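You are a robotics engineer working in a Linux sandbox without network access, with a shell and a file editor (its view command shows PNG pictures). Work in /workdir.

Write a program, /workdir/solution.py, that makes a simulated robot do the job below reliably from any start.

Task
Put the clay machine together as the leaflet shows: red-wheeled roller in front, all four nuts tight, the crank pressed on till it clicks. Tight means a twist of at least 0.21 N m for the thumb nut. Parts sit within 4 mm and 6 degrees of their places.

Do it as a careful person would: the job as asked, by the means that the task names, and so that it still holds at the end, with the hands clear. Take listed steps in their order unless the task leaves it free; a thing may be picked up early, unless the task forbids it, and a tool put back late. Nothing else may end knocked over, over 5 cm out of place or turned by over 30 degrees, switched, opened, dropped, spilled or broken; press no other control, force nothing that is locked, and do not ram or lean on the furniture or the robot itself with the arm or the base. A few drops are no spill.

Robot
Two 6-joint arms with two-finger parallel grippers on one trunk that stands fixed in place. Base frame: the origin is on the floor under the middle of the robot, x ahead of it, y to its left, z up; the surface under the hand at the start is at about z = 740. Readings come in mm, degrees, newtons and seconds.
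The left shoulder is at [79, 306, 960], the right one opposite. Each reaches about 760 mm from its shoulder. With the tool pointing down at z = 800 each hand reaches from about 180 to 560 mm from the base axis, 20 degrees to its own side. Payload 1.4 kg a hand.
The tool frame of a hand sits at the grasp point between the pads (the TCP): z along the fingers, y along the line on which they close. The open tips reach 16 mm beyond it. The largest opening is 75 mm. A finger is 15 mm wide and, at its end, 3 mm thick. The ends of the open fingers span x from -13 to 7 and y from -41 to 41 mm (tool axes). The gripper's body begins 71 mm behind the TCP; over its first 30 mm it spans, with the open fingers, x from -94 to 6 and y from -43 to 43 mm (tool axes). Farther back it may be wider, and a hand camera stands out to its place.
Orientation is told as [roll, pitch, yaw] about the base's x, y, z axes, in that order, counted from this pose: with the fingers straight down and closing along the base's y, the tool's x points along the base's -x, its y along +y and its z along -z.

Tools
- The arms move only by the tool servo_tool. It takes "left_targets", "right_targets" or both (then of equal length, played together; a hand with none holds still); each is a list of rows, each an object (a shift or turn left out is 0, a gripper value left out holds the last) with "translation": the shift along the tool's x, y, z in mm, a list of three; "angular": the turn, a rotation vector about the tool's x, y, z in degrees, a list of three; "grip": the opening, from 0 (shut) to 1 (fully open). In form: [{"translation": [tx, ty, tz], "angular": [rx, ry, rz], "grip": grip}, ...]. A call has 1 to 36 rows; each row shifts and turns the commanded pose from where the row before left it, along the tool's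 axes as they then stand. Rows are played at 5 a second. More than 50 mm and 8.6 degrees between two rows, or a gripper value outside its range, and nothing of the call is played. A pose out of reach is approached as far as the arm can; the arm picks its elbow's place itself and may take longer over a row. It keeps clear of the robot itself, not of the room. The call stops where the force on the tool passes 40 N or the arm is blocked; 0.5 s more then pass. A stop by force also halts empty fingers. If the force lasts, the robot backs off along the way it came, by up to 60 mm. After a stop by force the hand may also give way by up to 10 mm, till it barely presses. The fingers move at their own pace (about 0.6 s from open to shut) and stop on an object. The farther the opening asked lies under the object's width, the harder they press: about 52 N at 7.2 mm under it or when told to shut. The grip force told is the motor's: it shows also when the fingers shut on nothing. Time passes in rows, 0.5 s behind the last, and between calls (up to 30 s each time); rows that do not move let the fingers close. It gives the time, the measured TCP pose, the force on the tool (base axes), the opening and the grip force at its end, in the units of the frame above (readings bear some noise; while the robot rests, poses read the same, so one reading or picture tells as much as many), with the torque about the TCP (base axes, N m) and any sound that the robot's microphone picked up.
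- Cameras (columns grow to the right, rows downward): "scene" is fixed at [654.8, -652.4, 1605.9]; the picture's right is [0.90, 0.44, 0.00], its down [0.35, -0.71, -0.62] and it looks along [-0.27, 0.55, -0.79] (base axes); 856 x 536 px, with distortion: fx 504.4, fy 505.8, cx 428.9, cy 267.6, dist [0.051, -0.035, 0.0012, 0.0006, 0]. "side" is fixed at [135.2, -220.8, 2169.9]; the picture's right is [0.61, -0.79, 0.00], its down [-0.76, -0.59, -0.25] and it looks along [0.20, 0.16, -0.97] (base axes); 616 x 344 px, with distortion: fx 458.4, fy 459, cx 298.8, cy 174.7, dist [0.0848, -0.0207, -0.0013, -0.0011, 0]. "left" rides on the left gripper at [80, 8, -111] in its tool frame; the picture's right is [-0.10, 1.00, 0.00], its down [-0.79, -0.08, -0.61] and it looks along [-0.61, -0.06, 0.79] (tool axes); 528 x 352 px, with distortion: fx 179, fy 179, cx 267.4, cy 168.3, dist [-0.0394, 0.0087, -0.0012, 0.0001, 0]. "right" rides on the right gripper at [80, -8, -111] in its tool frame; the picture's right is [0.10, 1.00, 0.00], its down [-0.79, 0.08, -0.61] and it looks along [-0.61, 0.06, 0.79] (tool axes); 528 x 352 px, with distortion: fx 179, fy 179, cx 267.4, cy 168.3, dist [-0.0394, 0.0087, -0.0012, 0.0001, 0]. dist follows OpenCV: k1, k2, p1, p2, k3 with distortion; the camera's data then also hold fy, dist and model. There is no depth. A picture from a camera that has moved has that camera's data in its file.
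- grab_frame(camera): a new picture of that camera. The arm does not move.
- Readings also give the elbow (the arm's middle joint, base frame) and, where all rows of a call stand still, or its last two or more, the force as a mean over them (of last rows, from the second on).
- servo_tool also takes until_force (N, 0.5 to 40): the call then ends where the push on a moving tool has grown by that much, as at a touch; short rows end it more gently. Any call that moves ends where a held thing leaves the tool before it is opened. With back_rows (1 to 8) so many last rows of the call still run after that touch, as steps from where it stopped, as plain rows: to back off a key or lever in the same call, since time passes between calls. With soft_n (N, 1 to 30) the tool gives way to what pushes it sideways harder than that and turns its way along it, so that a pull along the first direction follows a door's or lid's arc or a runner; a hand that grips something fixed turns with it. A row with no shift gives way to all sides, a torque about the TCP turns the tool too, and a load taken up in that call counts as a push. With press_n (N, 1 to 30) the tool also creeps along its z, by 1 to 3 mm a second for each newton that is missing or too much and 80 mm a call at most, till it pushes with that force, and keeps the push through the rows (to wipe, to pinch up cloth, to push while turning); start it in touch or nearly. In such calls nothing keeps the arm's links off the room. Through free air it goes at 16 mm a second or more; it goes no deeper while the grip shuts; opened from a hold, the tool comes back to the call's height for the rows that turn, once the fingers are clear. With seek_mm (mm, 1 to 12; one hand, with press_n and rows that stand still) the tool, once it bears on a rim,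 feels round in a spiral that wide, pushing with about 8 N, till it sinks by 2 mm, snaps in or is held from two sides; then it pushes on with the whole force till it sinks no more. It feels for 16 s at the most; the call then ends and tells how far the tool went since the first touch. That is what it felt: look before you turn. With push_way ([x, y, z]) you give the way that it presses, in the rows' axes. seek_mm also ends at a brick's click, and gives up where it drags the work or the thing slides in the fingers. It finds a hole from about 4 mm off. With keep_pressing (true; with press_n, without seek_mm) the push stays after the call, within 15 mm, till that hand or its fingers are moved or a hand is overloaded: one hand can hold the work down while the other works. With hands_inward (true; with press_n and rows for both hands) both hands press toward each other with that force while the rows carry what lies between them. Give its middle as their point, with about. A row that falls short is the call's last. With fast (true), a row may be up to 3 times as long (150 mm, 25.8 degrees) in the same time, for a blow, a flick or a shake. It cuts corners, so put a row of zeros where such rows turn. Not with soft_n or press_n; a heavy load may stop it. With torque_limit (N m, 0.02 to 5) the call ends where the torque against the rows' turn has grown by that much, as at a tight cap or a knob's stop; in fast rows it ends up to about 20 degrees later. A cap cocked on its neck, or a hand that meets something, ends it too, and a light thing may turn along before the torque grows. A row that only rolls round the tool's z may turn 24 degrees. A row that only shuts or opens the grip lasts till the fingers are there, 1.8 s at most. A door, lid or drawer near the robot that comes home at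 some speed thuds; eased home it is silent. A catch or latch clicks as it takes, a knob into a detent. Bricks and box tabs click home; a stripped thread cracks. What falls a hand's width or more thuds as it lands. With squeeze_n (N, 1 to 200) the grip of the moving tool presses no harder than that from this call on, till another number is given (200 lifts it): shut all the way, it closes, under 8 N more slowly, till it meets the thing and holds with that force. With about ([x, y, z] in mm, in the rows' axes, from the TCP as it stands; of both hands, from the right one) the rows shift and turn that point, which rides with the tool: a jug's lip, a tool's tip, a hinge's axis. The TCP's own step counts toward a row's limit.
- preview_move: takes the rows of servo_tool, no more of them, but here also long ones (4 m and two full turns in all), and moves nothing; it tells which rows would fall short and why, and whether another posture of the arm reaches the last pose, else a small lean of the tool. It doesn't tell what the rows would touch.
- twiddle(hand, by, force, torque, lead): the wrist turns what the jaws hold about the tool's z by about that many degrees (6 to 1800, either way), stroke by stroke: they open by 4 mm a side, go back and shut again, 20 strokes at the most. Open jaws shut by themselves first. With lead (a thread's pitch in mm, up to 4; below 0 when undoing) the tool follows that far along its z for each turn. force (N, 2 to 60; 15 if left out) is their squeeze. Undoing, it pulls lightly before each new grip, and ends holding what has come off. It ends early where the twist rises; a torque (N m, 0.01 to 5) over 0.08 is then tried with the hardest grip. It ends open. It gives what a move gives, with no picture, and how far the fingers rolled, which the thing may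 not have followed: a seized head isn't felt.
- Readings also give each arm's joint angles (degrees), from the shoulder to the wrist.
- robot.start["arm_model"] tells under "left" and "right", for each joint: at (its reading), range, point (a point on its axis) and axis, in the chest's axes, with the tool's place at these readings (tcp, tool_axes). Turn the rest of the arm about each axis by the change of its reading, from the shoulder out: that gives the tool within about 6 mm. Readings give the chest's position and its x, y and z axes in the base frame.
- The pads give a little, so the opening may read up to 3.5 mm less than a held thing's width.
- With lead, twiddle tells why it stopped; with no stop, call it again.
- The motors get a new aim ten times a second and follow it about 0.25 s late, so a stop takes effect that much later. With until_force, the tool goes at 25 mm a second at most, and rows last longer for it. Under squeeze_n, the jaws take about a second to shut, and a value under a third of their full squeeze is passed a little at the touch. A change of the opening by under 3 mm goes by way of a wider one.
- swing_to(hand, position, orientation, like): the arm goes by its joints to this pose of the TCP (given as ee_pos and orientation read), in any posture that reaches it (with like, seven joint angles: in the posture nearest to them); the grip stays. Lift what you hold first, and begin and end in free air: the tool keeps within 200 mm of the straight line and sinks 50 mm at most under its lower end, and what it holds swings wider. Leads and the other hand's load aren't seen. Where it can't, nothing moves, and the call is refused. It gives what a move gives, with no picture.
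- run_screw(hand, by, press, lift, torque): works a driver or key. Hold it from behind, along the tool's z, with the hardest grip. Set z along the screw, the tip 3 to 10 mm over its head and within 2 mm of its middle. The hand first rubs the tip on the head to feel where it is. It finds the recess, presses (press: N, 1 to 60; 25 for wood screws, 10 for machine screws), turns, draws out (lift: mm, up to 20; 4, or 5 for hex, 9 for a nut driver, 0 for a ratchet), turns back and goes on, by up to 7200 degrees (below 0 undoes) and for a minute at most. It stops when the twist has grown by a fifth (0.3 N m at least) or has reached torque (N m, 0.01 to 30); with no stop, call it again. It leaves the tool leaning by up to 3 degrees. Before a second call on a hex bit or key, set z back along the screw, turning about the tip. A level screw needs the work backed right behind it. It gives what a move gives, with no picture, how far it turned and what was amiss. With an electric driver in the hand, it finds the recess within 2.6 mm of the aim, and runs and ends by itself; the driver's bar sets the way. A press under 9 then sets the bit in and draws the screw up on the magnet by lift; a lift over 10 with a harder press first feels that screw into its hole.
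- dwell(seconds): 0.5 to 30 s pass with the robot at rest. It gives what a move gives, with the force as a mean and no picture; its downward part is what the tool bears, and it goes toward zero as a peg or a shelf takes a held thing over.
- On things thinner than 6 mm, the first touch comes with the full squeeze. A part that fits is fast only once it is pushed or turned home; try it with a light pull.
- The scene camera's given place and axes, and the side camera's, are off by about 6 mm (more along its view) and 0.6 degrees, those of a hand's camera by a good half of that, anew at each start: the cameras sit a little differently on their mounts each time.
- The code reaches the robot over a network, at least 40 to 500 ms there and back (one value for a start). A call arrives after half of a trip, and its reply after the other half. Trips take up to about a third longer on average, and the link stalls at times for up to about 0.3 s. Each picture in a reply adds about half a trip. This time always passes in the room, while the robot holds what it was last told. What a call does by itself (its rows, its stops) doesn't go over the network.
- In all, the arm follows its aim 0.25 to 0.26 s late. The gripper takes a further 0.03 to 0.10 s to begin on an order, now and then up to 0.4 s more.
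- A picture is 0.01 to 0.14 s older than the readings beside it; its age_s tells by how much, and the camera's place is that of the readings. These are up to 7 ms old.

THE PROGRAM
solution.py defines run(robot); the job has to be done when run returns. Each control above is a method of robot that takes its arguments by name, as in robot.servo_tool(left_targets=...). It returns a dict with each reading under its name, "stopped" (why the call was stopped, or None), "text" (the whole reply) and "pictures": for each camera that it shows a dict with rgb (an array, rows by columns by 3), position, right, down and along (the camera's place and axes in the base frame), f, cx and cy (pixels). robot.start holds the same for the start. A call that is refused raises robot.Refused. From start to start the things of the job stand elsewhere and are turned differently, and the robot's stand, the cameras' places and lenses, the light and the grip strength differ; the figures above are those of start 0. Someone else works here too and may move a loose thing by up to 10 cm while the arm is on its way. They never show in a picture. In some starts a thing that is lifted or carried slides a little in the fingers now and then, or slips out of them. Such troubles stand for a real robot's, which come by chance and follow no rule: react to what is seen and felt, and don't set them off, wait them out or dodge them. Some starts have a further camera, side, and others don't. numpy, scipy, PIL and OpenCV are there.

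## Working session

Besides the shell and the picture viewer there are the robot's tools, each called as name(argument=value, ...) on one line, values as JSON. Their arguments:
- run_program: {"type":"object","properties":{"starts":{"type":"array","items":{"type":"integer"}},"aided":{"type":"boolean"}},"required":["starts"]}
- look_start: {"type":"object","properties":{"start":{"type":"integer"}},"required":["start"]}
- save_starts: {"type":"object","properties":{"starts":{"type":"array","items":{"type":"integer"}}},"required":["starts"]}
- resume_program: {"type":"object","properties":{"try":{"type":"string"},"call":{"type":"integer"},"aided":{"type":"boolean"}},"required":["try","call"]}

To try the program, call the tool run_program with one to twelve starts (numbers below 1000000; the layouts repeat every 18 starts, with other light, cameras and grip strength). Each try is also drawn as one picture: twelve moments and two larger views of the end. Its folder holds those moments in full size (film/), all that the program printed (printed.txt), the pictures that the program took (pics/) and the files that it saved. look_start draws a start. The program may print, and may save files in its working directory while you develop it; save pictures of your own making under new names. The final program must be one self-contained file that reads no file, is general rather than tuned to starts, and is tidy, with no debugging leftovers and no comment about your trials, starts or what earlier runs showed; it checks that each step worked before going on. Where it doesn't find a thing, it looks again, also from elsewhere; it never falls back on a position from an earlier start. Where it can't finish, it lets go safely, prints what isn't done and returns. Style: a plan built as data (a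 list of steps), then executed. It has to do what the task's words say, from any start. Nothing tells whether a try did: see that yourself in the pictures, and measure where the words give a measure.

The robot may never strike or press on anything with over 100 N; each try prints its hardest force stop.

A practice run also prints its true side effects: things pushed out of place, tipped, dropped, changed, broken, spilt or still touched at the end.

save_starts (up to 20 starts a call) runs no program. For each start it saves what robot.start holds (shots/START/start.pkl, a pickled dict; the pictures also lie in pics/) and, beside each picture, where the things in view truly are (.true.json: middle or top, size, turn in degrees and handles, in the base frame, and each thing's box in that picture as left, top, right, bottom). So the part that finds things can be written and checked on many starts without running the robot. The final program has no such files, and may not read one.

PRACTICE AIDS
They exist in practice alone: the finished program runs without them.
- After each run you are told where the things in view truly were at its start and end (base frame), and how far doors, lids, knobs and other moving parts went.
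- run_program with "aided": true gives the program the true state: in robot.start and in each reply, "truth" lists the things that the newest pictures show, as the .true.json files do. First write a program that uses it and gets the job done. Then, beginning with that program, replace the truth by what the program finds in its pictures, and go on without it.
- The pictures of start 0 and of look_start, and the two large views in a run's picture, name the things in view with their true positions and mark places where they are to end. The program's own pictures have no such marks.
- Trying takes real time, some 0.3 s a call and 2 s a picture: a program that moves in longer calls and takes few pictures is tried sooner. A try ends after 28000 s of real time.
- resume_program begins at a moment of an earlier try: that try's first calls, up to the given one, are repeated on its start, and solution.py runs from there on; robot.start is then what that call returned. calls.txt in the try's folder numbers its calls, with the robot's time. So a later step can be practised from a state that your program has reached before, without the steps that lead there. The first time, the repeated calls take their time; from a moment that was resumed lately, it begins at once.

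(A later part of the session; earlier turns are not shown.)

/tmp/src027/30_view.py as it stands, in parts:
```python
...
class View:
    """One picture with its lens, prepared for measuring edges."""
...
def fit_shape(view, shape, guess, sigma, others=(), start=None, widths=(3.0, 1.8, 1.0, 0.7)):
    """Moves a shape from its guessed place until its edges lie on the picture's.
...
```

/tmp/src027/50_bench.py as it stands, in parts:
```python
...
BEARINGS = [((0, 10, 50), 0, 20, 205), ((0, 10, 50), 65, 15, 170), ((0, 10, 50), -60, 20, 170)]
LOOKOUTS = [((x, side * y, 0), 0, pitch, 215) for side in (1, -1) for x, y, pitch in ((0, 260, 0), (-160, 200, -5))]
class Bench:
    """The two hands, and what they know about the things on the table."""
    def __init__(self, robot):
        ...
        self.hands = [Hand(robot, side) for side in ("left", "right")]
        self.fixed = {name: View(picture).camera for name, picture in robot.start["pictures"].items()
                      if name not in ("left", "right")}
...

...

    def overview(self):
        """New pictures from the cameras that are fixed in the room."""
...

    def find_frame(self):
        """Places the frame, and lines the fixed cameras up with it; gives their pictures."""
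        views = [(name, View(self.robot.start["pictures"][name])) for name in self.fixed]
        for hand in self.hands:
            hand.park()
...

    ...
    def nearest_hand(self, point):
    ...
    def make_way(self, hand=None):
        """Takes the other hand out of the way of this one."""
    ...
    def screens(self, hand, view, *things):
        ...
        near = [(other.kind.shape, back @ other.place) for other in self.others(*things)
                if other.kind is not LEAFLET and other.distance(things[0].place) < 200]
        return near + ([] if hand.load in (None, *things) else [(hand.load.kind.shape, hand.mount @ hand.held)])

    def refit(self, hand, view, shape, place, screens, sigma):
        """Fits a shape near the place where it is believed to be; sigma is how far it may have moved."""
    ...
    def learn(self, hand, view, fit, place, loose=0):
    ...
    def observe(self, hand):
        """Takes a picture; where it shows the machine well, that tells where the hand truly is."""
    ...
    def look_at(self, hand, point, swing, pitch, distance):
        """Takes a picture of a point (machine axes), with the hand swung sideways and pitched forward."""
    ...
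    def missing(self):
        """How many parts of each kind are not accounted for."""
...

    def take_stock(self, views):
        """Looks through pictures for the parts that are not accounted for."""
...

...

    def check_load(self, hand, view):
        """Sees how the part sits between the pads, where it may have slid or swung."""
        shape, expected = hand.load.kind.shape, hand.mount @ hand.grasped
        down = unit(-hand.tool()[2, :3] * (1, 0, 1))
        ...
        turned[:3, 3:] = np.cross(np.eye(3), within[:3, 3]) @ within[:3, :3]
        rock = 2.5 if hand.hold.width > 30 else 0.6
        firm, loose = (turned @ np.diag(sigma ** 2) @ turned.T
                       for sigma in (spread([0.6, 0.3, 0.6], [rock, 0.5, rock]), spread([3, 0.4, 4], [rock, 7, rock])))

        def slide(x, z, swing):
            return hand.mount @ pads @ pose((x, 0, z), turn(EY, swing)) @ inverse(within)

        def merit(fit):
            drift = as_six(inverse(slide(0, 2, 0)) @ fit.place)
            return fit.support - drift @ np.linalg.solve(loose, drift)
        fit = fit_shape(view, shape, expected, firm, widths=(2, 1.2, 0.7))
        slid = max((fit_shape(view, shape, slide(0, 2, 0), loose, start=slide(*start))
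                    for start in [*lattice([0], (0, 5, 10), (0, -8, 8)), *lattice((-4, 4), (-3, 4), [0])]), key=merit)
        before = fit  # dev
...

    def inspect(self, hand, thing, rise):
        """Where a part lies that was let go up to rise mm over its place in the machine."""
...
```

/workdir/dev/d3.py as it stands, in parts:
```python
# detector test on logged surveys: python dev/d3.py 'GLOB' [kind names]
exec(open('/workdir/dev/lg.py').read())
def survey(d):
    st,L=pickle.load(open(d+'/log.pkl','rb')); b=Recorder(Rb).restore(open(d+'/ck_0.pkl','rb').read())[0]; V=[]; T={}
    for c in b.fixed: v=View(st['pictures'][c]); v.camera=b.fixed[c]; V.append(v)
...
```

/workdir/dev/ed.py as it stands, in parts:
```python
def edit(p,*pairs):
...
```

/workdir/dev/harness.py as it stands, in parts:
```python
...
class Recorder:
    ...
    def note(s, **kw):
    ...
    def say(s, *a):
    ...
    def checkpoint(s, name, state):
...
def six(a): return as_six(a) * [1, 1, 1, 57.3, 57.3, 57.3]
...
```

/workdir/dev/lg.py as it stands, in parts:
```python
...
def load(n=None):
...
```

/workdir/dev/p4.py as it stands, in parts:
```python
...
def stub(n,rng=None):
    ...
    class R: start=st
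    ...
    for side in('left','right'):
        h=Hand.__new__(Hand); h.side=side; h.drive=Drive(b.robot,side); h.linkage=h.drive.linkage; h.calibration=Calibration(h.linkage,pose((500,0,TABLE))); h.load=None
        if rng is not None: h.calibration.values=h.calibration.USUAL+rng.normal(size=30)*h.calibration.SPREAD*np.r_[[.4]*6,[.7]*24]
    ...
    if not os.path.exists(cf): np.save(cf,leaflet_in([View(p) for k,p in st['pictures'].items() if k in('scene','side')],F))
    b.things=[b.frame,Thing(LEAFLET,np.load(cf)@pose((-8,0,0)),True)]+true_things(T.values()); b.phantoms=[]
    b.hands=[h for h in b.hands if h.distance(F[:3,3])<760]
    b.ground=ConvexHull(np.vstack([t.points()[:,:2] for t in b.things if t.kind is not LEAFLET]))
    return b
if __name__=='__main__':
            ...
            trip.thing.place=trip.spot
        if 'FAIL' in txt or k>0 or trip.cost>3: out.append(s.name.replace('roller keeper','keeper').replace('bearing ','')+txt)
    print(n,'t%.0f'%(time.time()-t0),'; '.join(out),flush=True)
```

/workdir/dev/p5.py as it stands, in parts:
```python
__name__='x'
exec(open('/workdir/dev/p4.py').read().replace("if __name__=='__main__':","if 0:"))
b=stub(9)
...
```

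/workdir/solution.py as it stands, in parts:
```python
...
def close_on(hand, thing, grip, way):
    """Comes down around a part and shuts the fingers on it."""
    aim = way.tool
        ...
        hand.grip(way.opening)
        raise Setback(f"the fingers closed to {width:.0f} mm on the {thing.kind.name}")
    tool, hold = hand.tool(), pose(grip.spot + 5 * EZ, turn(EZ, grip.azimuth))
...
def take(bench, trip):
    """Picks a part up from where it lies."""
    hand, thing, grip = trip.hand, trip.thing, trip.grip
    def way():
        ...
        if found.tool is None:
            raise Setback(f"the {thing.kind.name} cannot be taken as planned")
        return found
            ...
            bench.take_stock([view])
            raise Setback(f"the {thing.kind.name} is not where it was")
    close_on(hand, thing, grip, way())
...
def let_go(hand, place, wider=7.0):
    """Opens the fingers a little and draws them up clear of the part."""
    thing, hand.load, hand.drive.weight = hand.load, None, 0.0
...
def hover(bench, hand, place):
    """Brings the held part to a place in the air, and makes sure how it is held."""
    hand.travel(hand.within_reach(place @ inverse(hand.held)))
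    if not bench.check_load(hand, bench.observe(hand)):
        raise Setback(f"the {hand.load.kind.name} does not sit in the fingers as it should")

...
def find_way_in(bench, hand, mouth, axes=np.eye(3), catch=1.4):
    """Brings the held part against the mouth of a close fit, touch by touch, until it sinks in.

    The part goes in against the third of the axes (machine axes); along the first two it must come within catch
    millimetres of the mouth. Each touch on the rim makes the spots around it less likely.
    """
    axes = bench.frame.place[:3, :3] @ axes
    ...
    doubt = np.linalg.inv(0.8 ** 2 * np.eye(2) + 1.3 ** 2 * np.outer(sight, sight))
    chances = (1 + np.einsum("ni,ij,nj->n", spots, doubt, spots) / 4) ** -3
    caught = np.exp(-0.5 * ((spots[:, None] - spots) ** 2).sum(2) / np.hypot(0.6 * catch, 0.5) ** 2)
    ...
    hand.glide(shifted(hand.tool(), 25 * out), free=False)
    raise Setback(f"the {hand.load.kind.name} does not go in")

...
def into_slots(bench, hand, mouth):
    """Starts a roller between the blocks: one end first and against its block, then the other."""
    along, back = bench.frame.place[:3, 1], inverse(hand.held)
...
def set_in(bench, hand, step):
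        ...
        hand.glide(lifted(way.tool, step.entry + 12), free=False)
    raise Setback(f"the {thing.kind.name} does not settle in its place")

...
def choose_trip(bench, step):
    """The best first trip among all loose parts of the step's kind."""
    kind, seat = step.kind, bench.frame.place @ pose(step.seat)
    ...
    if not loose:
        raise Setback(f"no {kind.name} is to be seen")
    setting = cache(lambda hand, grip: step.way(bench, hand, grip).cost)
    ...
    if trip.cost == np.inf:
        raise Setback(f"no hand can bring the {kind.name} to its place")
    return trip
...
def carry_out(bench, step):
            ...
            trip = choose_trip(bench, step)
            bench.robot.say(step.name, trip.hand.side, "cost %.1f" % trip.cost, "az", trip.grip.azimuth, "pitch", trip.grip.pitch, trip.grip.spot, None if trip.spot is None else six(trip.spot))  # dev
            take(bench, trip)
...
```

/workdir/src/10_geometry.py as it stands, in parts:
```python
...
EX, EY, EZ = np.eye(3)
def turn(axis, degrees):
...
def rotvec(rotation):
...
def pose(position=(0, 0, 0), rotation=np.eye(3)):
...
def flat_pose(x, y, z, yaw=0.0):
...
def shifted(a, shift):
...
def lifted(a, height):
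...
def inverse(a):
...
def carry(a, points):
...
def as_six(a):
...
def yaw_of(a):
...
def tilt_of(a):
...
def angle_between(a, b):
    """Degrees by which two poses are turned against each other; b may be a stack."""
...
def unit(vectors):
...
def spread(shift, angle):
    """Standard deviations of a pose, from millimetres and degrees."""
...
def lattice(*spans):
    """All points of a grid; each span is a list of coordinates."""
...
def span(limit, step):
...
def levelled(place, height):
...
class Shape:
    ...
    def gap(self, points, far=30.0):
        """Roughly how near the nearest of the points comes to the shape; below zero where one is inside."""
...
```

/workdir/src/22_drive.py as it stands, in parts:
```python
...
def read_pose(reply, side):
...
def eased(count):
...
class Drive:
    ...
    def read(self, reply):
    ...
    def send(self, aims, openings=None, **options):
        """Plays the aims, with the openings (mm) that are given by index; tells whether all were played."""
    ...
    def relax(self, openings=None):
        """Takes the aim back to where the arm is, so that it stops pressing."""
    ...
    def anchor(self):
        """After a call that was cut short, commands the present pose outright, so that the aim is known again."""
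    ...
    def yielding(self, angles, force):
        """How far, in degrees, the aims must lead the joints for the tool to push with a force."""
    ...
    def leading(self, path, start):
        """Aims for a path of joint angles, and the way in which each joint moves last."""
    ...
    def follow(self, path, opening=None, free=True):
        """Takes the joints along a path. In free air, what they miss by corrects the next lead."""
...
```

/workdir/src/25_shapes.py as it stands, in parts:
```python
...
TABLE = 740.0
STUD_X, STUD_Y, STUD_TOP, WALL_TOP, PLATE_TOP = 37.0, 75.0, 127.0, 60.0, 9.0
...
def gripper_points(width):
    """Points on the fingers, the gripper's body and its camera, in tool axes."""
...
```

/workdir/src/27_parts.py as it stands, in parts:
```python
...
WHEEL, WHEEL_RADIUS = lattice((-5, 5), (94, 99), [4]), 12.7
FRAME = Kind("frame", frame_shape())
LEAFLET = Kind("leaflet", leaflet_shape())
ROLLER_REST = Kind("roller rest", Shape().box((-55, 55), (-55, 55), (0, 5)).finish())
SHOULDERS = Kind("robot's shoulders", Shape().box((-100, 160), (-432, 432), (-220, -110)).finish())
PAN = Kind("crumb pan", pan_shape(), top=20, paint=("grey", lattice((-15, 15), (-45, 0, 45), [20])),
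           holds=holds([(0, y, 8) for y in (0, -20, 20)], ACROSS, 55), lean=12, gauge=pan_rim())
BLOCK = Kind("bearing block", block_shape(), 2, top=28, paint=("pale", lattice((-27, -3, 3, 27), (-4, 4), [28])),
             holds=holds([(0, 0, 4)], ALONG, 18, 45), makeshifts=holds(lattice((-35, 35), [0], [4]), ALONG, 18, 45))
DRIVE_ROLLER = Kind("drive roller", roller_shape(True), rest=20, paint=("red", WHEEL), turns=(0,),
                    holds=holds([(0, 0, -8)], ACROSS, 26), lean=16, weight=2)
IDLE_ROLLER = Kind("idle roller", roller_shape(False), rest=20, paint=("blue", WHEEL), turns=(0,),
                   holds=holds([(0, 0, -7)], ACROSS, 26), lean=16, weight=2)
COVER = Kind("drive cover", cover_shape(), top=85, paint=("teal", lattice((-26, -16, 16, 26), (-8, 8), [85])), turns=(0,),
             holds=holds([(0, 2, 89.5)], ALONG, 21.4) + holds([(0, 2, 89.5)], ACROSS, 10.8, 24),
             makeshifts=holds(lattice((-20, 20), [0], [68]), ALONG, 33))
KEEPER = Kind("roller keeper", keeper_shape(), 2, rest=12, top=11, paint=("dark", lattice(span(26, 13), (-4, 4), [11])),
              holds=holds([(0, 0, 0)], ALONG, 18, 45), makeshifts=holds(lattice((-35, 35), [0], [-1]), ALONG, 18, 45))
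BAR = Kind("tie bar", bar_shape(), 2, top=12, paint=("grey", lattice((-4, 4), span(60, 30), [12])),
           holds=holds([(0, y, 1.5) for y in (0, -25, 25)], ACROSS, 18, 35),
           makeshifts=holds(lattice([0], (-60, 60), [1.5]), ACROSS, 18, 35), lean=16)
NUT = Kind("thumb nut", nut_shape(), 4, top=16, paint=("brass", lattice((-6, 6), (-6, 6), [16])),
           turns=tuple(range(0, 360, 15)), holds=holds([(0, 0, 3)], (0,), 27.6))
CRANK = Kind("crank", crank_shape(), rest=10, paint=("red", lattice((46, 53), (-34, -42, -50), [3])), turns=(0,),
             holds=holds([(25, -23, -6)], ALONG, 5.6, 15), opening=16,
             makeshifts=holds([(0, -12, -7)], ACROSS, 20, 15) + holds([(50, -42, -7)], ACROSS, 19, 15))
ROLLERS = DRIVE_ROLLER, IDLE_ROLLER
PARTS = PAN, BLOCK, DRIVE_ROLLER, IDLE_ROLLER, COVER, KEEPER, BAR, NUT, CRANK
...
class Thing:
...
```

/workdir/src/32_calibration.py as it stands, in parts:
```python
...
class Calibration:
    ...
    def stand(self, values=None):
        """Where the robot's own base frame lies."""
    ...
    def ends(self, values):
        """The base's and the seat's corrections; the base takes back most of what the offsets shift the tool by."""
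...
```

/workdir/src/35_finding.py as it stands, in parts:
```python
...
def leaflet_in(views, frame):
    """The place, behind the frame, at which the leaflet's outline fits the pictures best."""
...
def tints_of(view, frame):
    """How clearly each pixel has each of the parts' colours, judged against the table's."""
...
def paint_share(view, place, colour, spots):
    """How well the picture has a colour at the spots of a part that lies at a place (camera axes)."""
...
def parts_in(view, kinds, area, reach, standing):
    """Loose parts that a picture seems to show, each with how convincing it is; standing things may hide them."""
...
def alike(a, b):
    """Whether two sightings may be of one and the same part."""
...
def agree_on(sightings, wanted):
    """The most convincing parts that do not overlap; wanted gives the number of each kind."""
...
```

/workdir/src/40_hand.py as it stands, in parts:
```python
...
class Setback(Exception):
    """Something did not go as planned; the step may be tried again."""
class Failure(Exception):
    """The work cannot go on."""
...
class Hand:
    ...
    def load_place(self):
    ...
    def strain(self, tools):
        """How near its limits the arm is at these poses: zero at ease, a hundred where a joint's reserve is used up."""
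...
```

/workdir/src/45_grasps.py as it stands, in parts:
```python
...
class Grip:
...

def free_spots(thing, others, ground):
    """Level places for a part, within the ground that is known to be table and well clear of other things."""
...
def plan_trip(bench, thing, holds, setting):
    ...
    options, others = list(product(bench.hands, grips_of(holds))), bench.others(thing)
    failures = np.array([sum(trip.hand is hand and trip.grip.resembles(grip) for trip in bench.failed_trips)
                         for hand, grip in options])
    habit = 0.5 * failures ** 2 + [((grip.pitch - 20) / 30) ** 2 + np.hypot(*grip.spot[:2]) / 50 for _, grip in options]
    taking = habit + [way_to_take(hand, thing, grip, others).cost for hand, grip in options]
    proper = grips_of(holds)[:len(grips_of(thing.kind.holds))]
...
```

```bash
cd /workdir && cat > /tmp/e4.py <<'E'
exec(open('/workdir/dev/ed.py').read())
edit('src/50_bench.py',
 (('''        self.fixed = {name: View(picture).camera''','    def overview('),
 '''        self.fixed, self.things, self.phantoms, self.failed_trips = {}, [], [], []
        self.frame = self.ground = self.trip = None

    def survey(self):
        """Finds the frame, shows it to the hands from several sides, and finds the loose parts."""
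        views = self.find_frame()
        self.things = [self.frame, Thing(LEAFLET, leaflet_in(views, self.frame.place), True)]
        self.hands = [hand for hand in self.hands if hand.distance(self.frame.place[:3, 3]) < 760]
        for hand in self.hands:
            for spot in BEARINGS:
                self.look_at(hand, *spot)
            views += [self.look_at(hand, *spot) for spot in LOOKOUTS if self.nearest_hand(spot[0]) is hand]
        shift = sum(hand.calibration.stand()[:3, 3] for hand in self.hands) / (len(self.hands) + 1)
        self.things.append(Thing(SHOULDERS, shifted(self.hands[0].linkage.chest, shift), True))
        self.take_stock(views)
        self.ground = ConvexHull(np.vstack([thing.points()[:, :2] for thing in self.things if thing.kind in (FRAME, *PARTS)]))
        rollers = [thing.place for thing in self.things if thing.kind in ROLLERS]
        if rollers:
            self.things.append(Thing(ROLLER_REST, flat_pose(*np.mean(rollers, 0)[:2, 3], TABLE, yaw_of(rollers[0])), True))

'''),
 ('''        views = [(name, View(self.robot.start["pictures"][name])) for name in self.fixed]
''','''        views = [(name, View(picture)) for name, picture in self.robot.start["pictures"].items() if name not in ("left", "right")]
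        self.fixed = {name: view.camera for name, view in views}
'''),
 ('''                if other.kind is not LEAFLET and other.distance(things[0].place) < 200]''',
  '''                if other.kind in (FRAME, *PARTS) and other.distance(things[0].place) < 200]'''),
 (('    def take_stock(','    def check_load('),'''    def lying(self, kind, place):
        """The place at which a part lies level there; a roller lies lower when it is off its rest."""
        off_rest = kind in ROLLERS and any(thing.kind is ROLLER_REST and thing.distance(levelled(place, TABLE)) > 40
                                           for thing in self.things)
        return levelled(place, TABLE + (WHEEL_RADIUS if off_rest else kind.rest))

    def take_stock(self, views, near=None):
        """Looks through pictures for the parts that are not accounted for, all over the table or near a place."""
        area, reach = (self.frame.place @ pose((-20, 0, 0)), (290, 540)) if near is None else (levelled(near, TABLE), (130, 130))
        wanted, sightings = self.missing(), []
        for view in views:
            view.tints = tints_of(view, self.frame.place)
            sightings += parts_in(view, wanted, area, reach, self.others())
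        fresh = [(merit, thing) for merit, thing in sightings if sum(alike(thing, phantom) for phantom in self.phantoms) < 2]
        for thing in agree_on(fresh, wanted):
            thing.place = self.lying(thing.kind, thing.place)
            self.things.append(thing)
        self.robot.note(stock=[(t.kind.name, t.place, t.merit) for t in self.things if t.kind in wanted and not t.fitted])  # dev

    def lose(self, thing, view):
        """Gives up the belief in a thing's place, and looks in a picture whether it lies nearby."""
        self.things.remove(thing)
        self.phantoms.append(thing)
        self.take_stock([view], thing.place)

    def search(self, kind):
        """Looks from one place after another until all parts of a kind are accounted for."""
        if kind not in self.missing():
            return
        self.make_way()
        views = list(self.overview().values())
        for lost in [phantom for phantom in self.phantoms if phantom.kind is kind][-1:]:
            self.take_stock(views, lost.place)
        for swing, (point, _, pitch, distance) in product((0, 40), LOOKOUTS):
            if kind in self.missing():
                views.append(self.look_at(self.nearest_hand(point), point, swing, pitch, distance))
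                if point is LOOKOUTS[-1][0]:
                    self.take_stock(views)
        if kind in self.missing():
            self.phantoms.clear()

    def locate(self, hand, view, thing, sigma):
        """Finds a lying part again in a picture; tells whether it is there, or None where its place is hidden."""
        kind, screens = thing.kind, self.screens(hand, view, thing)
        fit = self.refit(hand, view, kind.shape, thing.place, screens, sigma)
        if kind is COVER:
            reverse = self.refit(hand, view, kind.shape, thing.place @ flat_pose(0, 0, 0, 180), screens, sigma)
            self.robot.note(reverse=(fit.support, reverse.support))  # dev
            fit = reverse if reverse.support > 1.1 * fit.support else fit
        self.robot.note(part=(kind.name, fit.score, fit.count, view.camera @ fit.place), paint=paint_share(view, fit.place, *kind.paint))  # dev
        hidden = hidden_share(view.camera[:3, 3], thing, self.others(thing))
        self.robot.note(hidden=hidden)  # dev
        if fit.score + 0.15 * paint_share(view, fit.place, *kind.paint) < 0.47 + 0.2 * hidden or fit.count < 25:
            return None if hidden > 0.4 else False
        if kind.gauge is not kind.shape:
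            fit = fit_shape(view, kind.gauge, fit.place, spread([3, 3, 3], [2, 2, 2]), screens)
        level = np.diag(spread([99, 99, 0.4], [0.3, 0.3, 60]) ** 2)
        self.learn(hand, view, fit, self.lying(kind, view.camera @ fit.place), level)
        lying = inverse(view.camera) @ self.lying(kind, view.camera @ fit.place)
        fit = fit_shape(view, kind.gauge, lying, spread([4, 4, 0.5], [0.3, 0.3, 2]), screens, fit.place, (1.2, 0.7))
        thing.place = self.lying(kind, view.camera @ fit.place)
        return True

'''),
 ('shape, expected = hand.load.kind.shape, hand.mount','shape, expected = hand.load.kind.gauge, hand.mount'),
 ('hand.hold.width > 30','hand.grip.width > 30'),
 ('spread([3, 0.4, 4], [rock, 7, rock])))','spread([3, 0.4, 4], [rock, 7, 2.5])))'),
 ('''        def slide(x, z, swing):
            return hand.mount @ pads @ pose((x, 0, z), turn(EY, swing)) @ inverse(within)''',
  '''        def slide(x, z, swing=0, skew=0):
            return hand.mount @ pads @ pose((x, 0, z), turn(EY, swing) @ turn(EZ, skew)) @ inverse(within)'''),
 ('inverse(slide(0, 2, 0)) @ fit.place','inverse(slide(0, 2)) @ fit.place'),
 ('''        slid = max((fit_shape(view, shape, slide(0, 2, 0), loose, start=slide(*start))
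                    for start in [*lattice([0], (0, 5, 10), (0, -8, 8)), *lattice((-4, 4), (-3, 4), [0])]), key=merit)''',
  '''        starts = [*lattice([0], (0, 5, 10), (0, -8, 8)), *lattice((-4, 4), (-3, 4)), *lattice([0], (0, 5), [0], (-3, 3))]
        slid = max((fit_shape(view, shape, slide(0, 2), loose, start=slide(*start)) for start in starts), key=merit)'''),
 (('    def inspect(',None),'''    def measure(self, hand, view, thing, perches=()):
        """Fits a part at its seat in the machine, and at the perches (part's axes) where it may have got stuck."""
        guess, screens = inverse(view.camera) @ thing.place, self.screens(hand, view, thing)
        fits = [fit_shape(view, thing.kind.gauge, guess @ perch, spread([1.5, 1.5, 5], [2, 2, 1.5]), screens)
                for perch in (np.eye(4), *perches)]
        return max(fits, key=lambda fit: fit.support * (1.15 if fit is fits[0] else 1))

    def inspect(self, hand, thing, perches):
        """How a part that was let go lies against its seat; looks from other sides if it is not seen at once."""
        point = carry(inverse(self.frame.place), thing.place[:3, 3])
        for swing in (None, 40, -40):
            view = self.observe(hand) if swing is None else self.look_at(hand, point, swing, 15, 130)
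            fit = self.measure(hand, view, thing, perches)
            offset = inverse(thing.place) @ view.camera @ fit.place
            self.robot.note(part=(thing.kind.name, fit.score, fit.count, view.camera @ fit.place), seen=as_six(offset))  # dev
            if fit.score > 0.42:
                return offset
        self.lose(thing, view)
        raise Setback(f"the {thing.kind.name} is not in the machine")
'''))
E
python /tmp/e4.py
cat > src/60_handling.py <<'E'
# ---------------------------------------------------------------- taking and setting down

def close_on(hand, thing, grip, way):
    """Comes down around a part and shuts the fingers on it."""
    aim = way.tool
    hand.glide(aim, pace=6, opening=way.opening)
    for _ in range(3):
        miss = hand.tool()[:3, 3] - way.tool[:3, 3]
        hand.robot.note(miss=miss)  # dev
        if np.hypot(*miss[:2]) < 3 and -3 < miss[2] < 1.5:
            break
        aim = shifted(aim, -0.6 * np.clip(miss, -4, 4))
        hand.move(lifted(aim, 12), aim, pace=5, free=False)
    width = hand.jaws(0)
    if not grip.width - 4 < width < grip.width + 3:
        hand.jaws(way.opening)
        raise Setback(f"the fingers closed to {width:.0f} mm on the {thing.kind.name}")
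    tool, hold = hand.tool(), pose(grip.spot + 5 * EZ, turn(EZ, grip.azimuth))
    lying, across = way.place @ hold, tool[:3, 1]
    along = unit(np.cross(across, EZ))
    squared = np.c_[along, across, np.cross(along, across)] if grip.width < 30 else lying[:3, :3]
    centred = lying[:3, 3] - across * ((lying[:3, 3] - tool[:3, 3]) @ across)
    thing.place = pose(centred, squared) @ inverse(hold)
    hand.grasped = hand.held = inverse(tool) @ thing.place
    hand.load, hand.grip, hand.drive.weight = thing, grip, thing.kind.weight


def approach(bench, hand, thing, grip):
    """Comes over a lying part and looks at it twice on the way down; gives the way to take it."""
    way, looks, seen = Way(), 0, False
    for _ in range(6):
        before, way = way, way_to_take(hand, thing, grip, bench.others(thing), way.tool)
        if way.tool is None:
            break
        if looks and angle_between(before.tool, way.tool) > 25:
            looks = 0
        if looks == 2:
            return way
        move, height = (hand.glide, 28) if looks else (hand.travel, 75)
        move(hand.within_reach(lifted(way.tool, height)), opening=way.opening)
        view = bench.observe(hand)
        seen = bench.locate(hand, view, thing, spread([2, 2, 0.5], [0.5, 0.5, 1]) if seen else spread([9, 9, 1], [0.5, 0.5, 4]))
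        if seen is False:
            bench.lose(thing, view)
            raise Setback(f"the {thing.kind.name} is not where it was")
        looks += 1
    raise Setback(f"the {thing.kind.name} cannot be taken as planned")


def take(bench, trip):
    """Picks a part up from where it lies."""
    hand, thing = trip.hand, trip.thing
    bench.robot.tag = "take " + thing.kind.name  # dev
    bench.make_way(hand)
    way = approach(bench, hand, thing, trip.grip)
    try:
        close_on(hand, thing, trip.grip, way)
    except Setback:
        hand.rise(60)
        bench.lose(thing, bench.observe(hand))
        raise
    hand.rise(45)
    if hand.drive.width < trip.grip.width - 4:
        raise Setback(f"the {thing.kind.name} has slipped out of the fingers")


def let_go(hand, place, wider=7.0):
    """Opens the fingers a little and draws them up clear of the part."""
    thing, hand.load, hand.drive.weight = hand.load, None, 0.0
    thing.place = place
    hand.drive.relax()
    hand.jaws(hand.drive.width + wider)
    hand.rise(70)


def hover(bench, hand, place):
    """Brings the held part to a place in the air, and makes sure how it is held."""
    hand.travel(hand.within_reach(place @ inverse(hand.held)))
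    if not bench.check_load(hand, bench.observe(hand)):
        raise Setback(f"the {hand.load.kind.name} does not sit in the fingers as it should")


def lay_down(bench, hand, spot):
    bench.robot.tag = "lay"  # dev
    hand.travel(hand.within_reach(lifted(spot, 40) @ inverse(hand.held)))
    bench.check_load(hand, bench.observe(hand))
    hand.move(hand.within_reach(lifted(spot, -3) @ inverse(hand.held), shift=False), pace=5, free=False)
    let_go(hand, bench.lying(hand.load.kind, hand.load_place()), 16)


def free_hands(bench):
    """Lays back what a hand still holds, and looks for what it has lost."""
    for hand in bench.hands:
        thing = hand.load
        if thing is not None and hand.jaws(0) > hand.grip.width - 4:
            lay_down(bench, hand, thing.place)
        elif thing is not None:
            let_go(hand, hand.load_place(), 40)
            bench.lose(thing, bench.observe(hand))


def choose_trip(bench, step):
    """The best first trip among all loose parts of the step's kind."""
    kind, seat = step.kind, step.place(bench)
    loose = [thing for thing in bench.things if thing.kind is kind and not thing.fitted]
    if not loose:
        raise Setback(f"no {kind.name} is to be seen")
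    setting = cache(lambda hand, grip: step.way(bench, hand, grip).cost)
    for holds in (kind.holds, kind.holds + kind.makeshifts):
        trip = min((plan_trip(bench, thing, holds, setting) for thing in loose),
                   key=lambda trip: trip.cost + trip.thing.distance(seat) / 1000)
        if trip.cost < 7 or not kind.makeshifts:
            break
    if trip.cost > IMPOSSIBLE:
        raise Setback(f"no hand can bring the {kind.name} to its place")
    return trip


def fetch(bench, step):
    """Gets a part into a hand that can fit it, if need be by way of the table; gives the hand and how it goes on."""
    for _ in range(4):
        bench.search(step.kind)
        trip = bench.trip = choose_trip(bench, step)
        bench.robot.say(step.name, trip.hand.side, "cost %.1f" % trip.cost, "az", trip.grip.azimuth, "pitch", trip.grip.pitch, trip.grip.spot, None if trip.spot is None else six(trip.spot))  # dev
        take(bench, trip)
        if trip.spot is None:
            way = step.way(bench, trip.hand, trip.grip)
            if way.tool is None:
                break
            bench.robot.tag = "set " + step.kind.name  # dev
            return trip.hand, way
        lay_down(bench, trip.hand, trip.spot)
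    raise Setback(f"the {step.kind.name} cannot be brought to its place as planned")


# ---------------------------------------------------------------- fitting parts into the machine

def find_way_in(bench, hand, mouth, axes=np.eye(3), catch=1.4):
    """Brings the held part against the mouth of a close fit, touch by touch, until it sinks in.

    The part goes in against the third of the axes (machine axes); along the first two it must come within catch
    millimetres of the mouth. Each touch on the rim makes the spots around it less likely.
    """
    axes = bench.frame.place[:3, :3] @ axes
    out, shape = axes[:, 2], hand.load.kind.shape
    lever = np.radians(shape.high.max() - 10) if hand.load.kind in (BLOCK, KEEPER, BAR) else 0.0
    spots = lattice(span(6, 0.4), span(6, 0.4))
    sight = axes[:, :2].T @ (mouth @ inverse(hand.held) @ inverse(hand.mount))[:3, 2]
    doubt = np.linalg.inv(0.8 ** 2 * np.eye(2) + 1.3 ** 2 * np.outer(sight, sight))
    chances = (1 + np.einsum("ni,ij,nj->n", spots, doubt, spots) / 4) ** -3
    caught = np.exp(-0.5 * ((spots[:, None] - spots) ** 2).sum(2) / np.hypot(0.6 * catch, 0.5) ** 2)
    drift, twist = np.zeros(2), 0.0

    def landing():
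        return axes.T @ (hand.load_place() - mouth)[:3, 3]

    for touch in range(24):
        wanted = spots[(caught @ chances).argmax()]
        swivel = (0, 0.6, -0.6)[touch % 3] * (touch >= 12)
        aim = pose(mouth[:3, 3] + axes[:, :2] @ (wanted - drift), turn(out, swivel - twist) @ mouth[:3, :3]) @ inverse(hand.held)
        hand.glide(shifted(aim, 9 * out), shifted(aim, -10 * out), pace=4, free=False)
        landed = landing()
        askew = np.degrees(rotvec(hand.load_place()[:3, :3] @ mouth[:3, :3].T) @ out) - swivel
        bench.robot.note(touch=(wanted, landed, askew))  # dev
        if -6 < landed[2] < -1.6:
            hand.glide(shifted(aim, -19 * out), pace=4, free=False)
            bench.robot.note(touch=(wanted, landing(), askew))  # dev
        sunk = landing()[2] < -6
        if sunk and np.hypot(*landing()[:2]) < 5:
            return shifted(mouth, axes[:, :2] @ landing()[:2])
        fair = 0.85 * np.exp(-(lever * askew / catch) ** 2)
        chances = chances * (1 - fair * np.exp(-(((spots - landed[:2]) ** 2).sum(1) / catch ** 2) ** 2))
        drift += 0.5 * np.clip(landed[:2] - wanted, -3, 3)
        twist += 0.4 * np.clip(askew, -1, 1)
        if sunk or touch % 4 == 3:
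            hand.glide(shifted(hand.tool(), (14 - landing()[2]) * out), free=False)
            bench.check_load(hand, bench.observe(hand))
    raise Setback(f"the {hand.load.kind.name} does not go in")


def onto_studs(bench, hand, step, goal):
    """Starts a part on its studs; gives its goal as it was felt."""
    return lifted(find_way_in(bench, hand, lifted(goal, step.entry)), -step.entry)


def into_slots(bench, hand, step, goal):
    """Starts a roller between the blocks: one end first and against its block, then the other."""
    mouth, along, back = lifted(goal, step.entry), bench.frame.place[:3, 1], inverse(hand.held)
    tilts = {end: pose(mouth[:3, 3], turn(bench.frame.place[:3, 0], -5 * end) @ mouth[:3, :3]) @ back for end in (1, -1)}
    end = min(tilts, key=lambda end: hand.strain(lifted(tilts[end], 10)))
    clear = shifted(tilts[end], -2.5 * end * along)
    hand.glide(lifted(clear, 16), clear, pace=4, free=False)
    bench.robot.note(touch=(np.zeros(2), as_six(inverse(mouth) @ hand.load_place())[:3], end))  # dev
    level = shifted(mouth, 3 * end * along)
    hand.glide(shifted(tilts[end], 4 * end * along), lifted(level, -9) @ back, pace=3, free=False)
    bench.robot.note(touch=(np.zeros(2), as_six(inverse(mouth) @ hand.load_place())[:3], end))  # dev
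    return goal


def into_bay(bench, hand, step, goal):
    """Starts a part that has room around it; gives the goal to aim at so that it arrives in the middle."""
    mouth = lifted(goal, step.entry - 10)
    hand.glide(mouth @ inverse(hand.held), pace=8)
    return shifted(goal, -0.6 * np.clip((hand.load_place() - mouth)[:3, 3], -2, 2) * (1, 1, 0))


def between_rails(bench, hand, step, goal):
    """Sets the tilted pan down on its low edge and slides that against its rail; let go, it drops between both."""
    low = unit(goal[:3, 2] * (1, 1, 0))
    edge = goal[:3, 3] + 27.5 * goal[:3, 0] * np.sign(goal[:3, 0] @ low)
    snug = shifted(goal, step.place(bench)[:3, 3] + 27.5 * low - edge)
    clear = lifted(into_bay(bench, hand, step, shifted(snug, -3.5 * low)), -2.5)
    for place in (clear, shifted(clear, 7 * low)):
        hand.glide(place @ inverse(hand.held), pace=3, free=False)
        bench.robot.note(touch=(low[:2], (hand.load_place() - snug)[:3, 3], tilt_of(hand.load_place())))  # dev
    return hand.load_place()


def release_height(bench, hand, goal):
    """How high above its goal the part must be for the fingers to open without touching anything, the cover least."""
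    points = carry(goal @ inverse(hand.held), gripper_points(round(hand.grip.width + 5)))
    return next((height for height in range(22) if all(
        other.gap(points + height * EZ) > (3.5 if other.kind is COVER else 0.3) for other in bench.others())), 22)


def lower(hand, goal, press):
    """Slides the held part down to its goal in stages, easing off where it binds; aims press mm below it."""
    stalls = 0
    while stalls < 3 and (left := (hand.load_place() - goal)[2, 3]) > 1.5:
        heights = [left + 5] * bool(stalls) + [max(left - 18, -press)]
        hand.glide(*(lifted(goal, height) @ inverse(hand.held) for height in heights), pace=5, free=False)
        stalls = stalls + 1 if left - (hand.load_place() - goal)[2, 3] < min(5, left / 2) else 0
        hand.robot.note(seat=(goal[2, 3] - TABLE, as_six(inverse(goal) @ hand.load_place())))  # dev


def press_down(hand, kind, way, height):
    """Pushes a part that sticks at a height on its studs down with the shut fingertips."""
    tool = lifted(way.tool, kind.top - hand.grip.spot[2])
    hand.travel(hand.within_reach(lifted(tool, height + 15)), opening=4)
    hand.move(lifted(tool, -3), pace=3, free=False)
    hand.rise(70)


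def sits(offset, most):
    return abs(offset[:3, 3]).max() < most and tilt_of(offset) < 1.4 * most


def set_in(bench, step):
    """Brings a part down to its seat, lets go of it and sees that it lies right; if not, it lifts it out and starts over."""
    hand, way = fetch(bench, step)
    thing, grip = hand.load, hand.grip
    above = lifted(way.tool, step.entry + 12)
    for tolerance in (3.2, 4, 4, 4):
        if hand.load is None:
            again = Way(0, shifted(way.tool, way.place[:3, :3] @ offset[:3, 3]), way.place @ offset, grip.width + 10)
            hand.travel(hand.within_reach(lifted(again.tool, 30)), opening=again.opening)
            close_on(hand, thing, grip, again)
            hand.move(above, free=False)
        goal = way.tool @ inverse(grip.tool)
        hover(bench, hand, lifted(goal, step.entry + 20))
        with hand.way_out(above):
            goal = step.start(bench, hand, step, goal)
            height = release_height(bench, hand, goal)
            lower(hand, lifted(goal, height), 1 if height else 4)
        heights = np.arange(8, (hand.load_place() - way.place)[2, 3] + 8, 8)
        perches = [*step.perches, *(pose((0, 0, height)) for height in heights)]
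        let_go(hand, way.place)
        offset = bench.inspect(hand, thing, perches)
        if step.start is onto_studs and not sits(offset, tolerance) and offset[2, 3] < step.entry - 6:
            press_down(hand, thing.kind, way, offset[2, 3])
            offset, tolerance = bench.inspect(hand, thing, perches), 4
        if sits(offset, tolerance):
            thing.fitted = True
            return
    raise Failure(f"the {thing.kind.name} does not settle in its place")
E
cat > src/65_nuts.py <<'E'
# ---------------------------------------------------------------- the nuts

THREAD_PITCH, THREAD_LENGTH = 1.25, 7.5
TIGHT, AIMED_TWIST = 0.21, 0.33


def start_nut(bench, step):
    """Sets a nut on its stud, where the thread begins."""
    hand, way = fetch(bench, step)
    nut = hand.load
    hover(bench, hand, lifted(way.place, step.entry + 20))
    with hand.way_out(lifted(way.tool, step.entry + 12)):
        lower(hand, lifted(onto_studs(bench, hand, step, way.place), THREAD_LENGTH), 4)
    let_go(hand, lifted(step.place(bench), THREAD_LENGTH), 16)
    if not sits(bench.inspect(hand, nut, []), 6):
        bench.lose(nut, bench.observe(hand))
        raise Setback("the nut is not on its stud")
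    nut.fitted = True


def around(seat, azimuths, heights, grip):
    """The poses of a hand that holds a nut at these azimuths and heights over its seat."""
    azimuths, heights = np.broadcast_arrays(azimuths, heights)
    return np.array([seat @ flat_pose(0, 0, height, azimuth) for azimuth, height in zip(azimuths, heights)]) @ grip.tool


def best_stroke(bench, nut, seat):
    """The hand and grip that turn a nut best, and the azimuths at which a stroke begins and ends."""
    azimuths, points, strokes = np.arange(175, -180, -5), gripper_points(46), []
    for hand, grip in product(bench.hands, grips_of(NUT.holds)):
        tools = around(seat, azimuths, 0, grip)
        fine = np.maximum(hand.strain(tools), hand.strain(lifted(tools, 16))) < 1.3
        for index in np.flatnonzero(fine):
            fine[index] = clearance(carry(tools[index], points[points[:, 2] < -10]), bench.others(nut)) > 5
        for first, beyond in np.flatnonzero(np.diff(np.r_[0, fine, 0])).reshape(-1, 2):
            middle, half = azimuths[first:beyond].mean(), min(2.5 * (beyond - first - 1), 85)
            worth = 2 * half - 2 * max(grip.pitch - 22, 0) - max(15 - grip.pitch, 0) - 25 * failures(bench, hand, grip)
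            if half >= 10:
                strokes.append((worth, hand, grip, middle + half, middle - half))
    if not strokes:
        raise Setback("no hand can turn the nut")
    return max(strokes, key=lambda stroke: stroke[0])[1:]


def arc(start, end):
    """Azimuths, row by row, of a turn that begins and ends gently."""
    steps = np.r_[0.4, np.ones(int(abs(end - start) / 7.4)), 0.6, 0.25]
    return start + (end - start) * np.cumsum(steps) / steps.sum()


def tighten(bench, step):
    """Turns a nut down its stud stroke by stroke, until one grip after another meets more twist than is asked for."""
    seat = step.place(bench)
    nut = min((thing for thing in bench.things if thing.kind is NUT), key=lambda thing: thing.distance(seat))
    hand, grip, first, last = best_stroke(bench, nut, seat)
    drive, bench.trip = hand.drive, Trip(0, hand, nut, grip)
    bench.robot.tag = "tighten"  # dev
    bench.make_way(hand)
    hand.travel(hand.within_reach(around(seat, [first], 45, grip)[0]), opening=46)
    bench.observe(hand)
    hand.glide(around(seat, [first], THREAD_LENGTH + 10, grip)[0], pace=6)

    def azimuth():
        return yaw_of(inverse(seat) @ hand.tool() @ inverse(grip.tool))

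    drift, free_running, resisted, misses = np.zeros(3), [0.0], 0, 0
    for _ in range(int(1.6 * 360 * THREAD_LENGTH / THREAD_PITCH / (first - last)) + 8):
        height, back = nut.place[2, 3] - seat[2, 3], arc(azimuth(), first)
        heights = height + 10 * np.r_[np.minimum(np.arange(1, len(back) + 1) / 3, 1), 1 - eased(4)]
        drive.follow(hand.curve(shifted(around(seat, np.r_[back, [first] * 4], heights, grip), -drift)), free=False)
        miss = (hand.tool() - around(seat, [first], height, grip)[0])[:3, 3]
        drift += 0.6 * np.clip(miss, -5, 5)
        bench.robot.note(miss=miss)  # dev
        misses = misses + 1 if np.linalg.norm(miss) > 5 else 0
        if 0 < misses < 4:
            continue
        if misses or not grip.width - 4 < hand.jaws(0) < grip.width + 3:
            break
        aims, _ = drive.leading(hand.curve(around(seat, arc(first, last), height - 3, grip)), drive.angles)
        stopped = not drive.send([*aims, aims[-1]], torque_limit=AIMED_TWIST)
        stroke, reading = first - azimuth(), drive.torque[2]
        twist = np.median(free_running) - reading
        nut.place = lifted(seat, max(height - THREAD_PITCH * stroke / 360, 0))
        bench.robot.note(stroke=(stroke, height, twist, drive.reply["stopped"]))  # dev
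        drive.relax({1: 46})
        if not stopped and twist < TIGHT:
            free_running.append(reading)
        resisted = resisted + 1 if twist > 1.25 * TIGHT else 0
        if resisted >= (2 if stopped and stroke < 30 and height < 0.8 else 4):
            hand.rise(70)
            nut.place = seat
            bench.robot.say("   tight", height, twist)  # dev
            return
    hand.jaws(46)
    hand.rise(70)
    raise Setback("the nut does not come tight")
E
cat > src/70_crank.py <<'E'
# ---------------------------------------------------------------- the crank

def way_to_press(hand, grip, seat, others, reach):
    """The best way to bring the crank to its seat from reach mm outside; it may stand at any angle on its shaft."""
    angles = np.arange(-30, 91, 7.5)
    places = np.array([seat @ pose(rotation=turn(EY, angle)) for angle in angles])
    tools = places @ grip.tool
    outside = shifted(tools, -reach * seat[:3, 1])
    costs = np.maximum(hand.strain(tools), hand.strain(outside)) + (90 - angles) / 200

    def crowded(index):
        points = carry(tools[index], gripper_points(round(grip.width + 8)))
        return crowding(min(clearance(points, others), points[:, 2].min() - TABLE), 8)

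    cost, index = cheapest(costs, crowded)
    return Way() if index is None else Way(cost, tools[index], places[index])


def press_on(bench, step):
    """Starts the crank on the shaft and presses it home, harder and harder until it clicks."""
    hand, way = fetch(bench, step)
    crank, drive, out = hand.load, hand.drive, -bench.frame.place[:3, 1]
    hover(bench, hand, shifted(way.place, (step.entry + 18) * out))
    drive.heard = ""

    def clicked():
        return "click" in drive.heard or "snap" in drive.heard

    def push(force):
        """Pushes along the shaft with so many newtons, or pulls; gives how far the crank then is from its seat."""
        lead = drive.leading([home], hand.calibration.angles(shifted(hand.tool(), 10 * np.sign(force) * out)))[0][0]
        drive.anchor()
        drive.send(np.linspace(drive.aim, lead + drive.yielding(home, -force * out), 5)[[1, 2, 3, 4, 4]])
        bench.robot.say("   press", force, six(inverse(way.place) @ hand.load_place()), drive.width, drive.heard, drive.reply["stopped"])  # dev
        return (hand.load_place() - way.place)[:3, 3] @ out

    with hand.way_out(shifted(way.tool, (step.entry + 18) * out)):
        mouth = find_way_in(bench, hand, shifted(way.place, step.entry * out), np.c_[EX, EZ, -EY])
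        home = hand.calibration.angles(shifted(mouth, -step.entry * out) @ inverse(hand.held))
        for force in range(1, 30, 4):
            if not clicked():
                push(force)
        if not clicked() and push(-6) > 2.5:
            raise Setback("the crank does not click on")
    let_go(hand, step.place(bench) @ pose(rotation=turn(EY, 90)), 10)
    crank.fitted = True
E
cat > src/80_plan.py <<'E'
# ---------------------------------------------------------------- the plan

@dataclass
class Step:
    name: str
    action: object                # action(bench, step) does it, or raises a Setback
    kind: Kind = None
    seat: tuple = (0, 0, 0)       # the part's place in the machine's axes
    entry: float = 0.0            # how far from its seat it meets the machine
    start: object = onto_studs    # how it is started there
    perches: tuple = ()           # where else it may come to rest

    def place(self, bench):
        return bench.frame.place @ pose(self.seat)

    def way(self, bench, hand, grip):
        others = [thing for thing in bench.others() if thing.fitted or thing.kind is not self.kind]
        if self.kind is CRANK:
            return way_to_press(hand, grip, self.place(bench), others, self.entry + 12)
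        return way_to_set(hand, self.kind, grip, self.place(bench), others, self.entry + 12)


def look_around(bench, step):
    bench.survey()


def look_over(bench, step):
    """Looks at the finished machine from several sides: each part that shows must be seen in its seat."""
    parts = [thing for thing in bench.things if thing.kind in PARTS]
    shown, confirmed = set(), set()
    for hand, spot in product(bench.hands, BEARINGS):
        view = bench.look_at(hand, *spot)
        for part in parts:
            fit = bench.measure(hand, view, part)
            if fit.count > 40:
                shown.add(part)
            if fit.score > 0.38 and sits(inverse(part.place) @ view.camera @ fit.place, 5):
                confirmed.add(part)
            bench.robot.say("   over", part.kind.name, "%.2f" % fit.score, fit.count, six(inverse(part.place) @ view.camera @ fit.place))  # dev
        if confirmed >= set(parts):
            break
    if shown - confirmed:
        raise Failure("not seen in place: " + ", ".join(part.kind.name for part in shown - confirmed))


ON_A_RAIL = tuple(pose((6 * side, 0, 2.4), turn(EY, -5 * side)) for side in (-1, 1))
STUDS = {"rear left": (STUD_X, STUD_Y), "front left": (-STUD_X, STUD_Y),
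         "rear right": (STUD_X, -STUD_Y), "front right": (-STUD_X, -STUD_Y)}

PLAN = [
    Step("find the frame and the parts", look_around),
    Step("set the crumb pan in", set_in, PAN, (0, 0, 8), 40, between_rails, ON_A_RAIL),
    Step("set the left bearing block on", set_in, BLOCK, (0, STUD_Y, 60), 67),
    Step("set the right bearing block on", set_in, BLOCK, (0, -STUD_Y, 60), 67),
    Step("lay the red-wheeled roller in front", set_in, DRIVE_ROLLER, (-13.5, 0, 72), 27, into_slots),
    Step("lay the blue-wheeled roller behind it", set_in, IDLE_ROLLER, (13.5, 0, 72), 27, into_slots),
    Step("set the drive cover on", set_in, COVER, (0, 103, 8), 80, into_bay),
    Step("set the left roller keeper on", set_in, KEEPER, (0, STUD_Y, 88.5), 38.5),
    Step("set the right roller keeper on", set_in, KEEPER, (0, -STUD_Y, 88.5), 38.5),
    Step("set the rear tie bar on", set_in, BAR, (STUD_X, 0, 99.5), 27.5),
    Step("set the front tie bar on", set_in, BAR, (-STUD_X, 0, 99.5), 27.5),
    *(Step(f"{verb} the {corner} nut", action, NUT, (*stud, 111.5), 15.5)
      for corner, stud in STUDS.items() for verb, action in (("start", start_nut), ("tighten", tighten))),
    Step("press the crank on", press_on, CRANK, (-13.5, -94, 72), 15),
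    Step("look the machine over", look_over),
]


def carry_out(bench, step):
    """Does one step of the plan, trying again in another way after each setback."""
    bench.failed_trips = []
    for _ in range(10):
        bench.trip = None
        try:
            free_hands(bench)
            return step.action(bench, step)
        except (Setback, bench.robot.Refused) as setback:
            print(f"{step.name}: {str(setback)[:100]}")
            bench.robot.say("SETBACK", step.name, setback)  # dev
            if bench.trip is not None:
                bench.failed_trips.append(bench.trip)
    raise Failure("too many setbacks")


def stand_clear(bench):
    """Puts down whatever is held and takes the hands away."""
    for _ in range(3):
        with suppress(Setback, bench.robot.Refused):
            free_hands(bench)
            bench.make_way()
            return


def run(robot):
    bench = Bench(robot)
    for index, step in enumerate(PLAN):
        robot.checkpoint(str(index), (bench, index))  # dev
        try:
            carry_out(bench, step)
        except Failure as failure:
            print(f"Stopped: {failure}. Not done: " + "; ".join(left.name for left in PLAN[index:]))
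            break
    else:
        print("The clay machine is put together.")
    robot.checkpoint("end", (bench, index))  # dev
    stand_clear(bench)
    bench.overview()  # dev
E
cat > /tmp/e5.py <<'E'
exec(open('/workdir/dev/ed.py').read())
edit('src/45_grasps.py',
('''    failures = np.array([sum(trip.hand is hand and trip.grip.resembles(grip) for trip in bench.failed_trips)
                         for hand, grip in options])
    habit = 0.5 * failures ** 2 + [((grip.pitch - 20) / 30) ** 2 + np.hypot(*grip.spot[:2]) / 50 for _, grip in options]
''','''    habit = np.array([((grip.pitch - 20) / 30) ** 2 + np.hypot(*grip.spot[:2]) / 50 + 0.3 * failures(bench, hand, grip) ** 2
                      for hand, grip in options])
'''),
('''def free_spots(''','''def failures(bench, hand, grip):
    """How often the present step has gone wrong with this hand and much the same grip."""
    return sum(trip.hand is hand and trip.grip.resembles(grip) for trip in bench.failed_trips)


def free_spots('''))
edit('dev/p4.py',('h.load=None','h.load=None; h.mount=inverse(View(st["pictures"][side]).camera)@read_pose(st,side)'),
('b.phantoms=[]','b.phantoms=[]; b.failed_trips=[]'),
("if t.kind is not LEAFLET]))","if t.kind is not LEAFLET]))\n    R=[t.place for t in b.things if t.kind in ROLLERS]; b.things+=[Thing(SHOULDERS,pose((0,0,960)),True),Thing(ROLLER_REST,flat_pose(*np.mean(R,0)[:2,3],TABLE,yaw_of(R[0])),True)]"),
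("        txt=''\n","        txt=''\n        if s.action is tighten:\n            nut=min((t for t in b.things if t.kind is NUT),key=lambda t:t.distance(s.place(b)))\n            try: h,g,f,l=best_stroke(b,nut,s.place(b)); f-l<70 and out.append('%s stroke %d'%(s.name[12:-4],f-l))\n            except Setback: out.append(s.name+' NOSTROKE')\n        if s.kind is None or s.action is tighten: continue\n"),
("s.name.replace('roller keeper','keeper').replace('bearing ','')","' '.join(s.name.replace('roller keeper','keeper').replace('bearing ','').split()[2:4])"))
edit('dev/d3.py',("ck_0.pkl'","ck_%d.pkl'%(0 if d[5:8]<'028' else 1)+''"))
E
python /tmp/e5.py; (python dev/p4.py 0 0 1 2 3 4 5 6 7 8 > /tmp/p4a.txt 2>&1 &); timeout 570 python dev/p4.py 0 9 10 11 12 13 14 15 16 17 > /tmp/p4b.txt 2>&1; cat /tmp/p4a.txt /tmp/p4b.txt
```

```text
0 t108 drive cover l4.2; left keeper r4.2; right keeper l6.9 r0.0; rear tie r3.5; front right l3.7 r0.0
1 t113 left block l3.6; right block l3.8 r0.1; right keeper l4.6 r0.0; rear tie r3.4; front right l3.4 r0.0; crank on r3.3
2 t107 right keeper r4.6 r0.0
3 t32 
4 t94 crank on r3.7
5 t70 right block l3.4; drive cover l4.4; rear tie r5.2
9 t138 right block l3.5 r0.0; drive cover l4.6 r1.1; left keeper r4.2; right keeper r8.6 r0.0; rear tie r3.0
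10 t82 right keeper l6.9 l0.6; front tie r5.3
11 t103 rear tie r3.6 l0.3
12 t86 right block l4.2 r0.4; drive cover l3.2 l0.3; right keeper l3.6; rear tie r5.3; rear right l3.7
13 t66 right block l5.2 r0.3
14 t90 right block l6.0; drive cover l3.2 l0.3; front right l3.7
```

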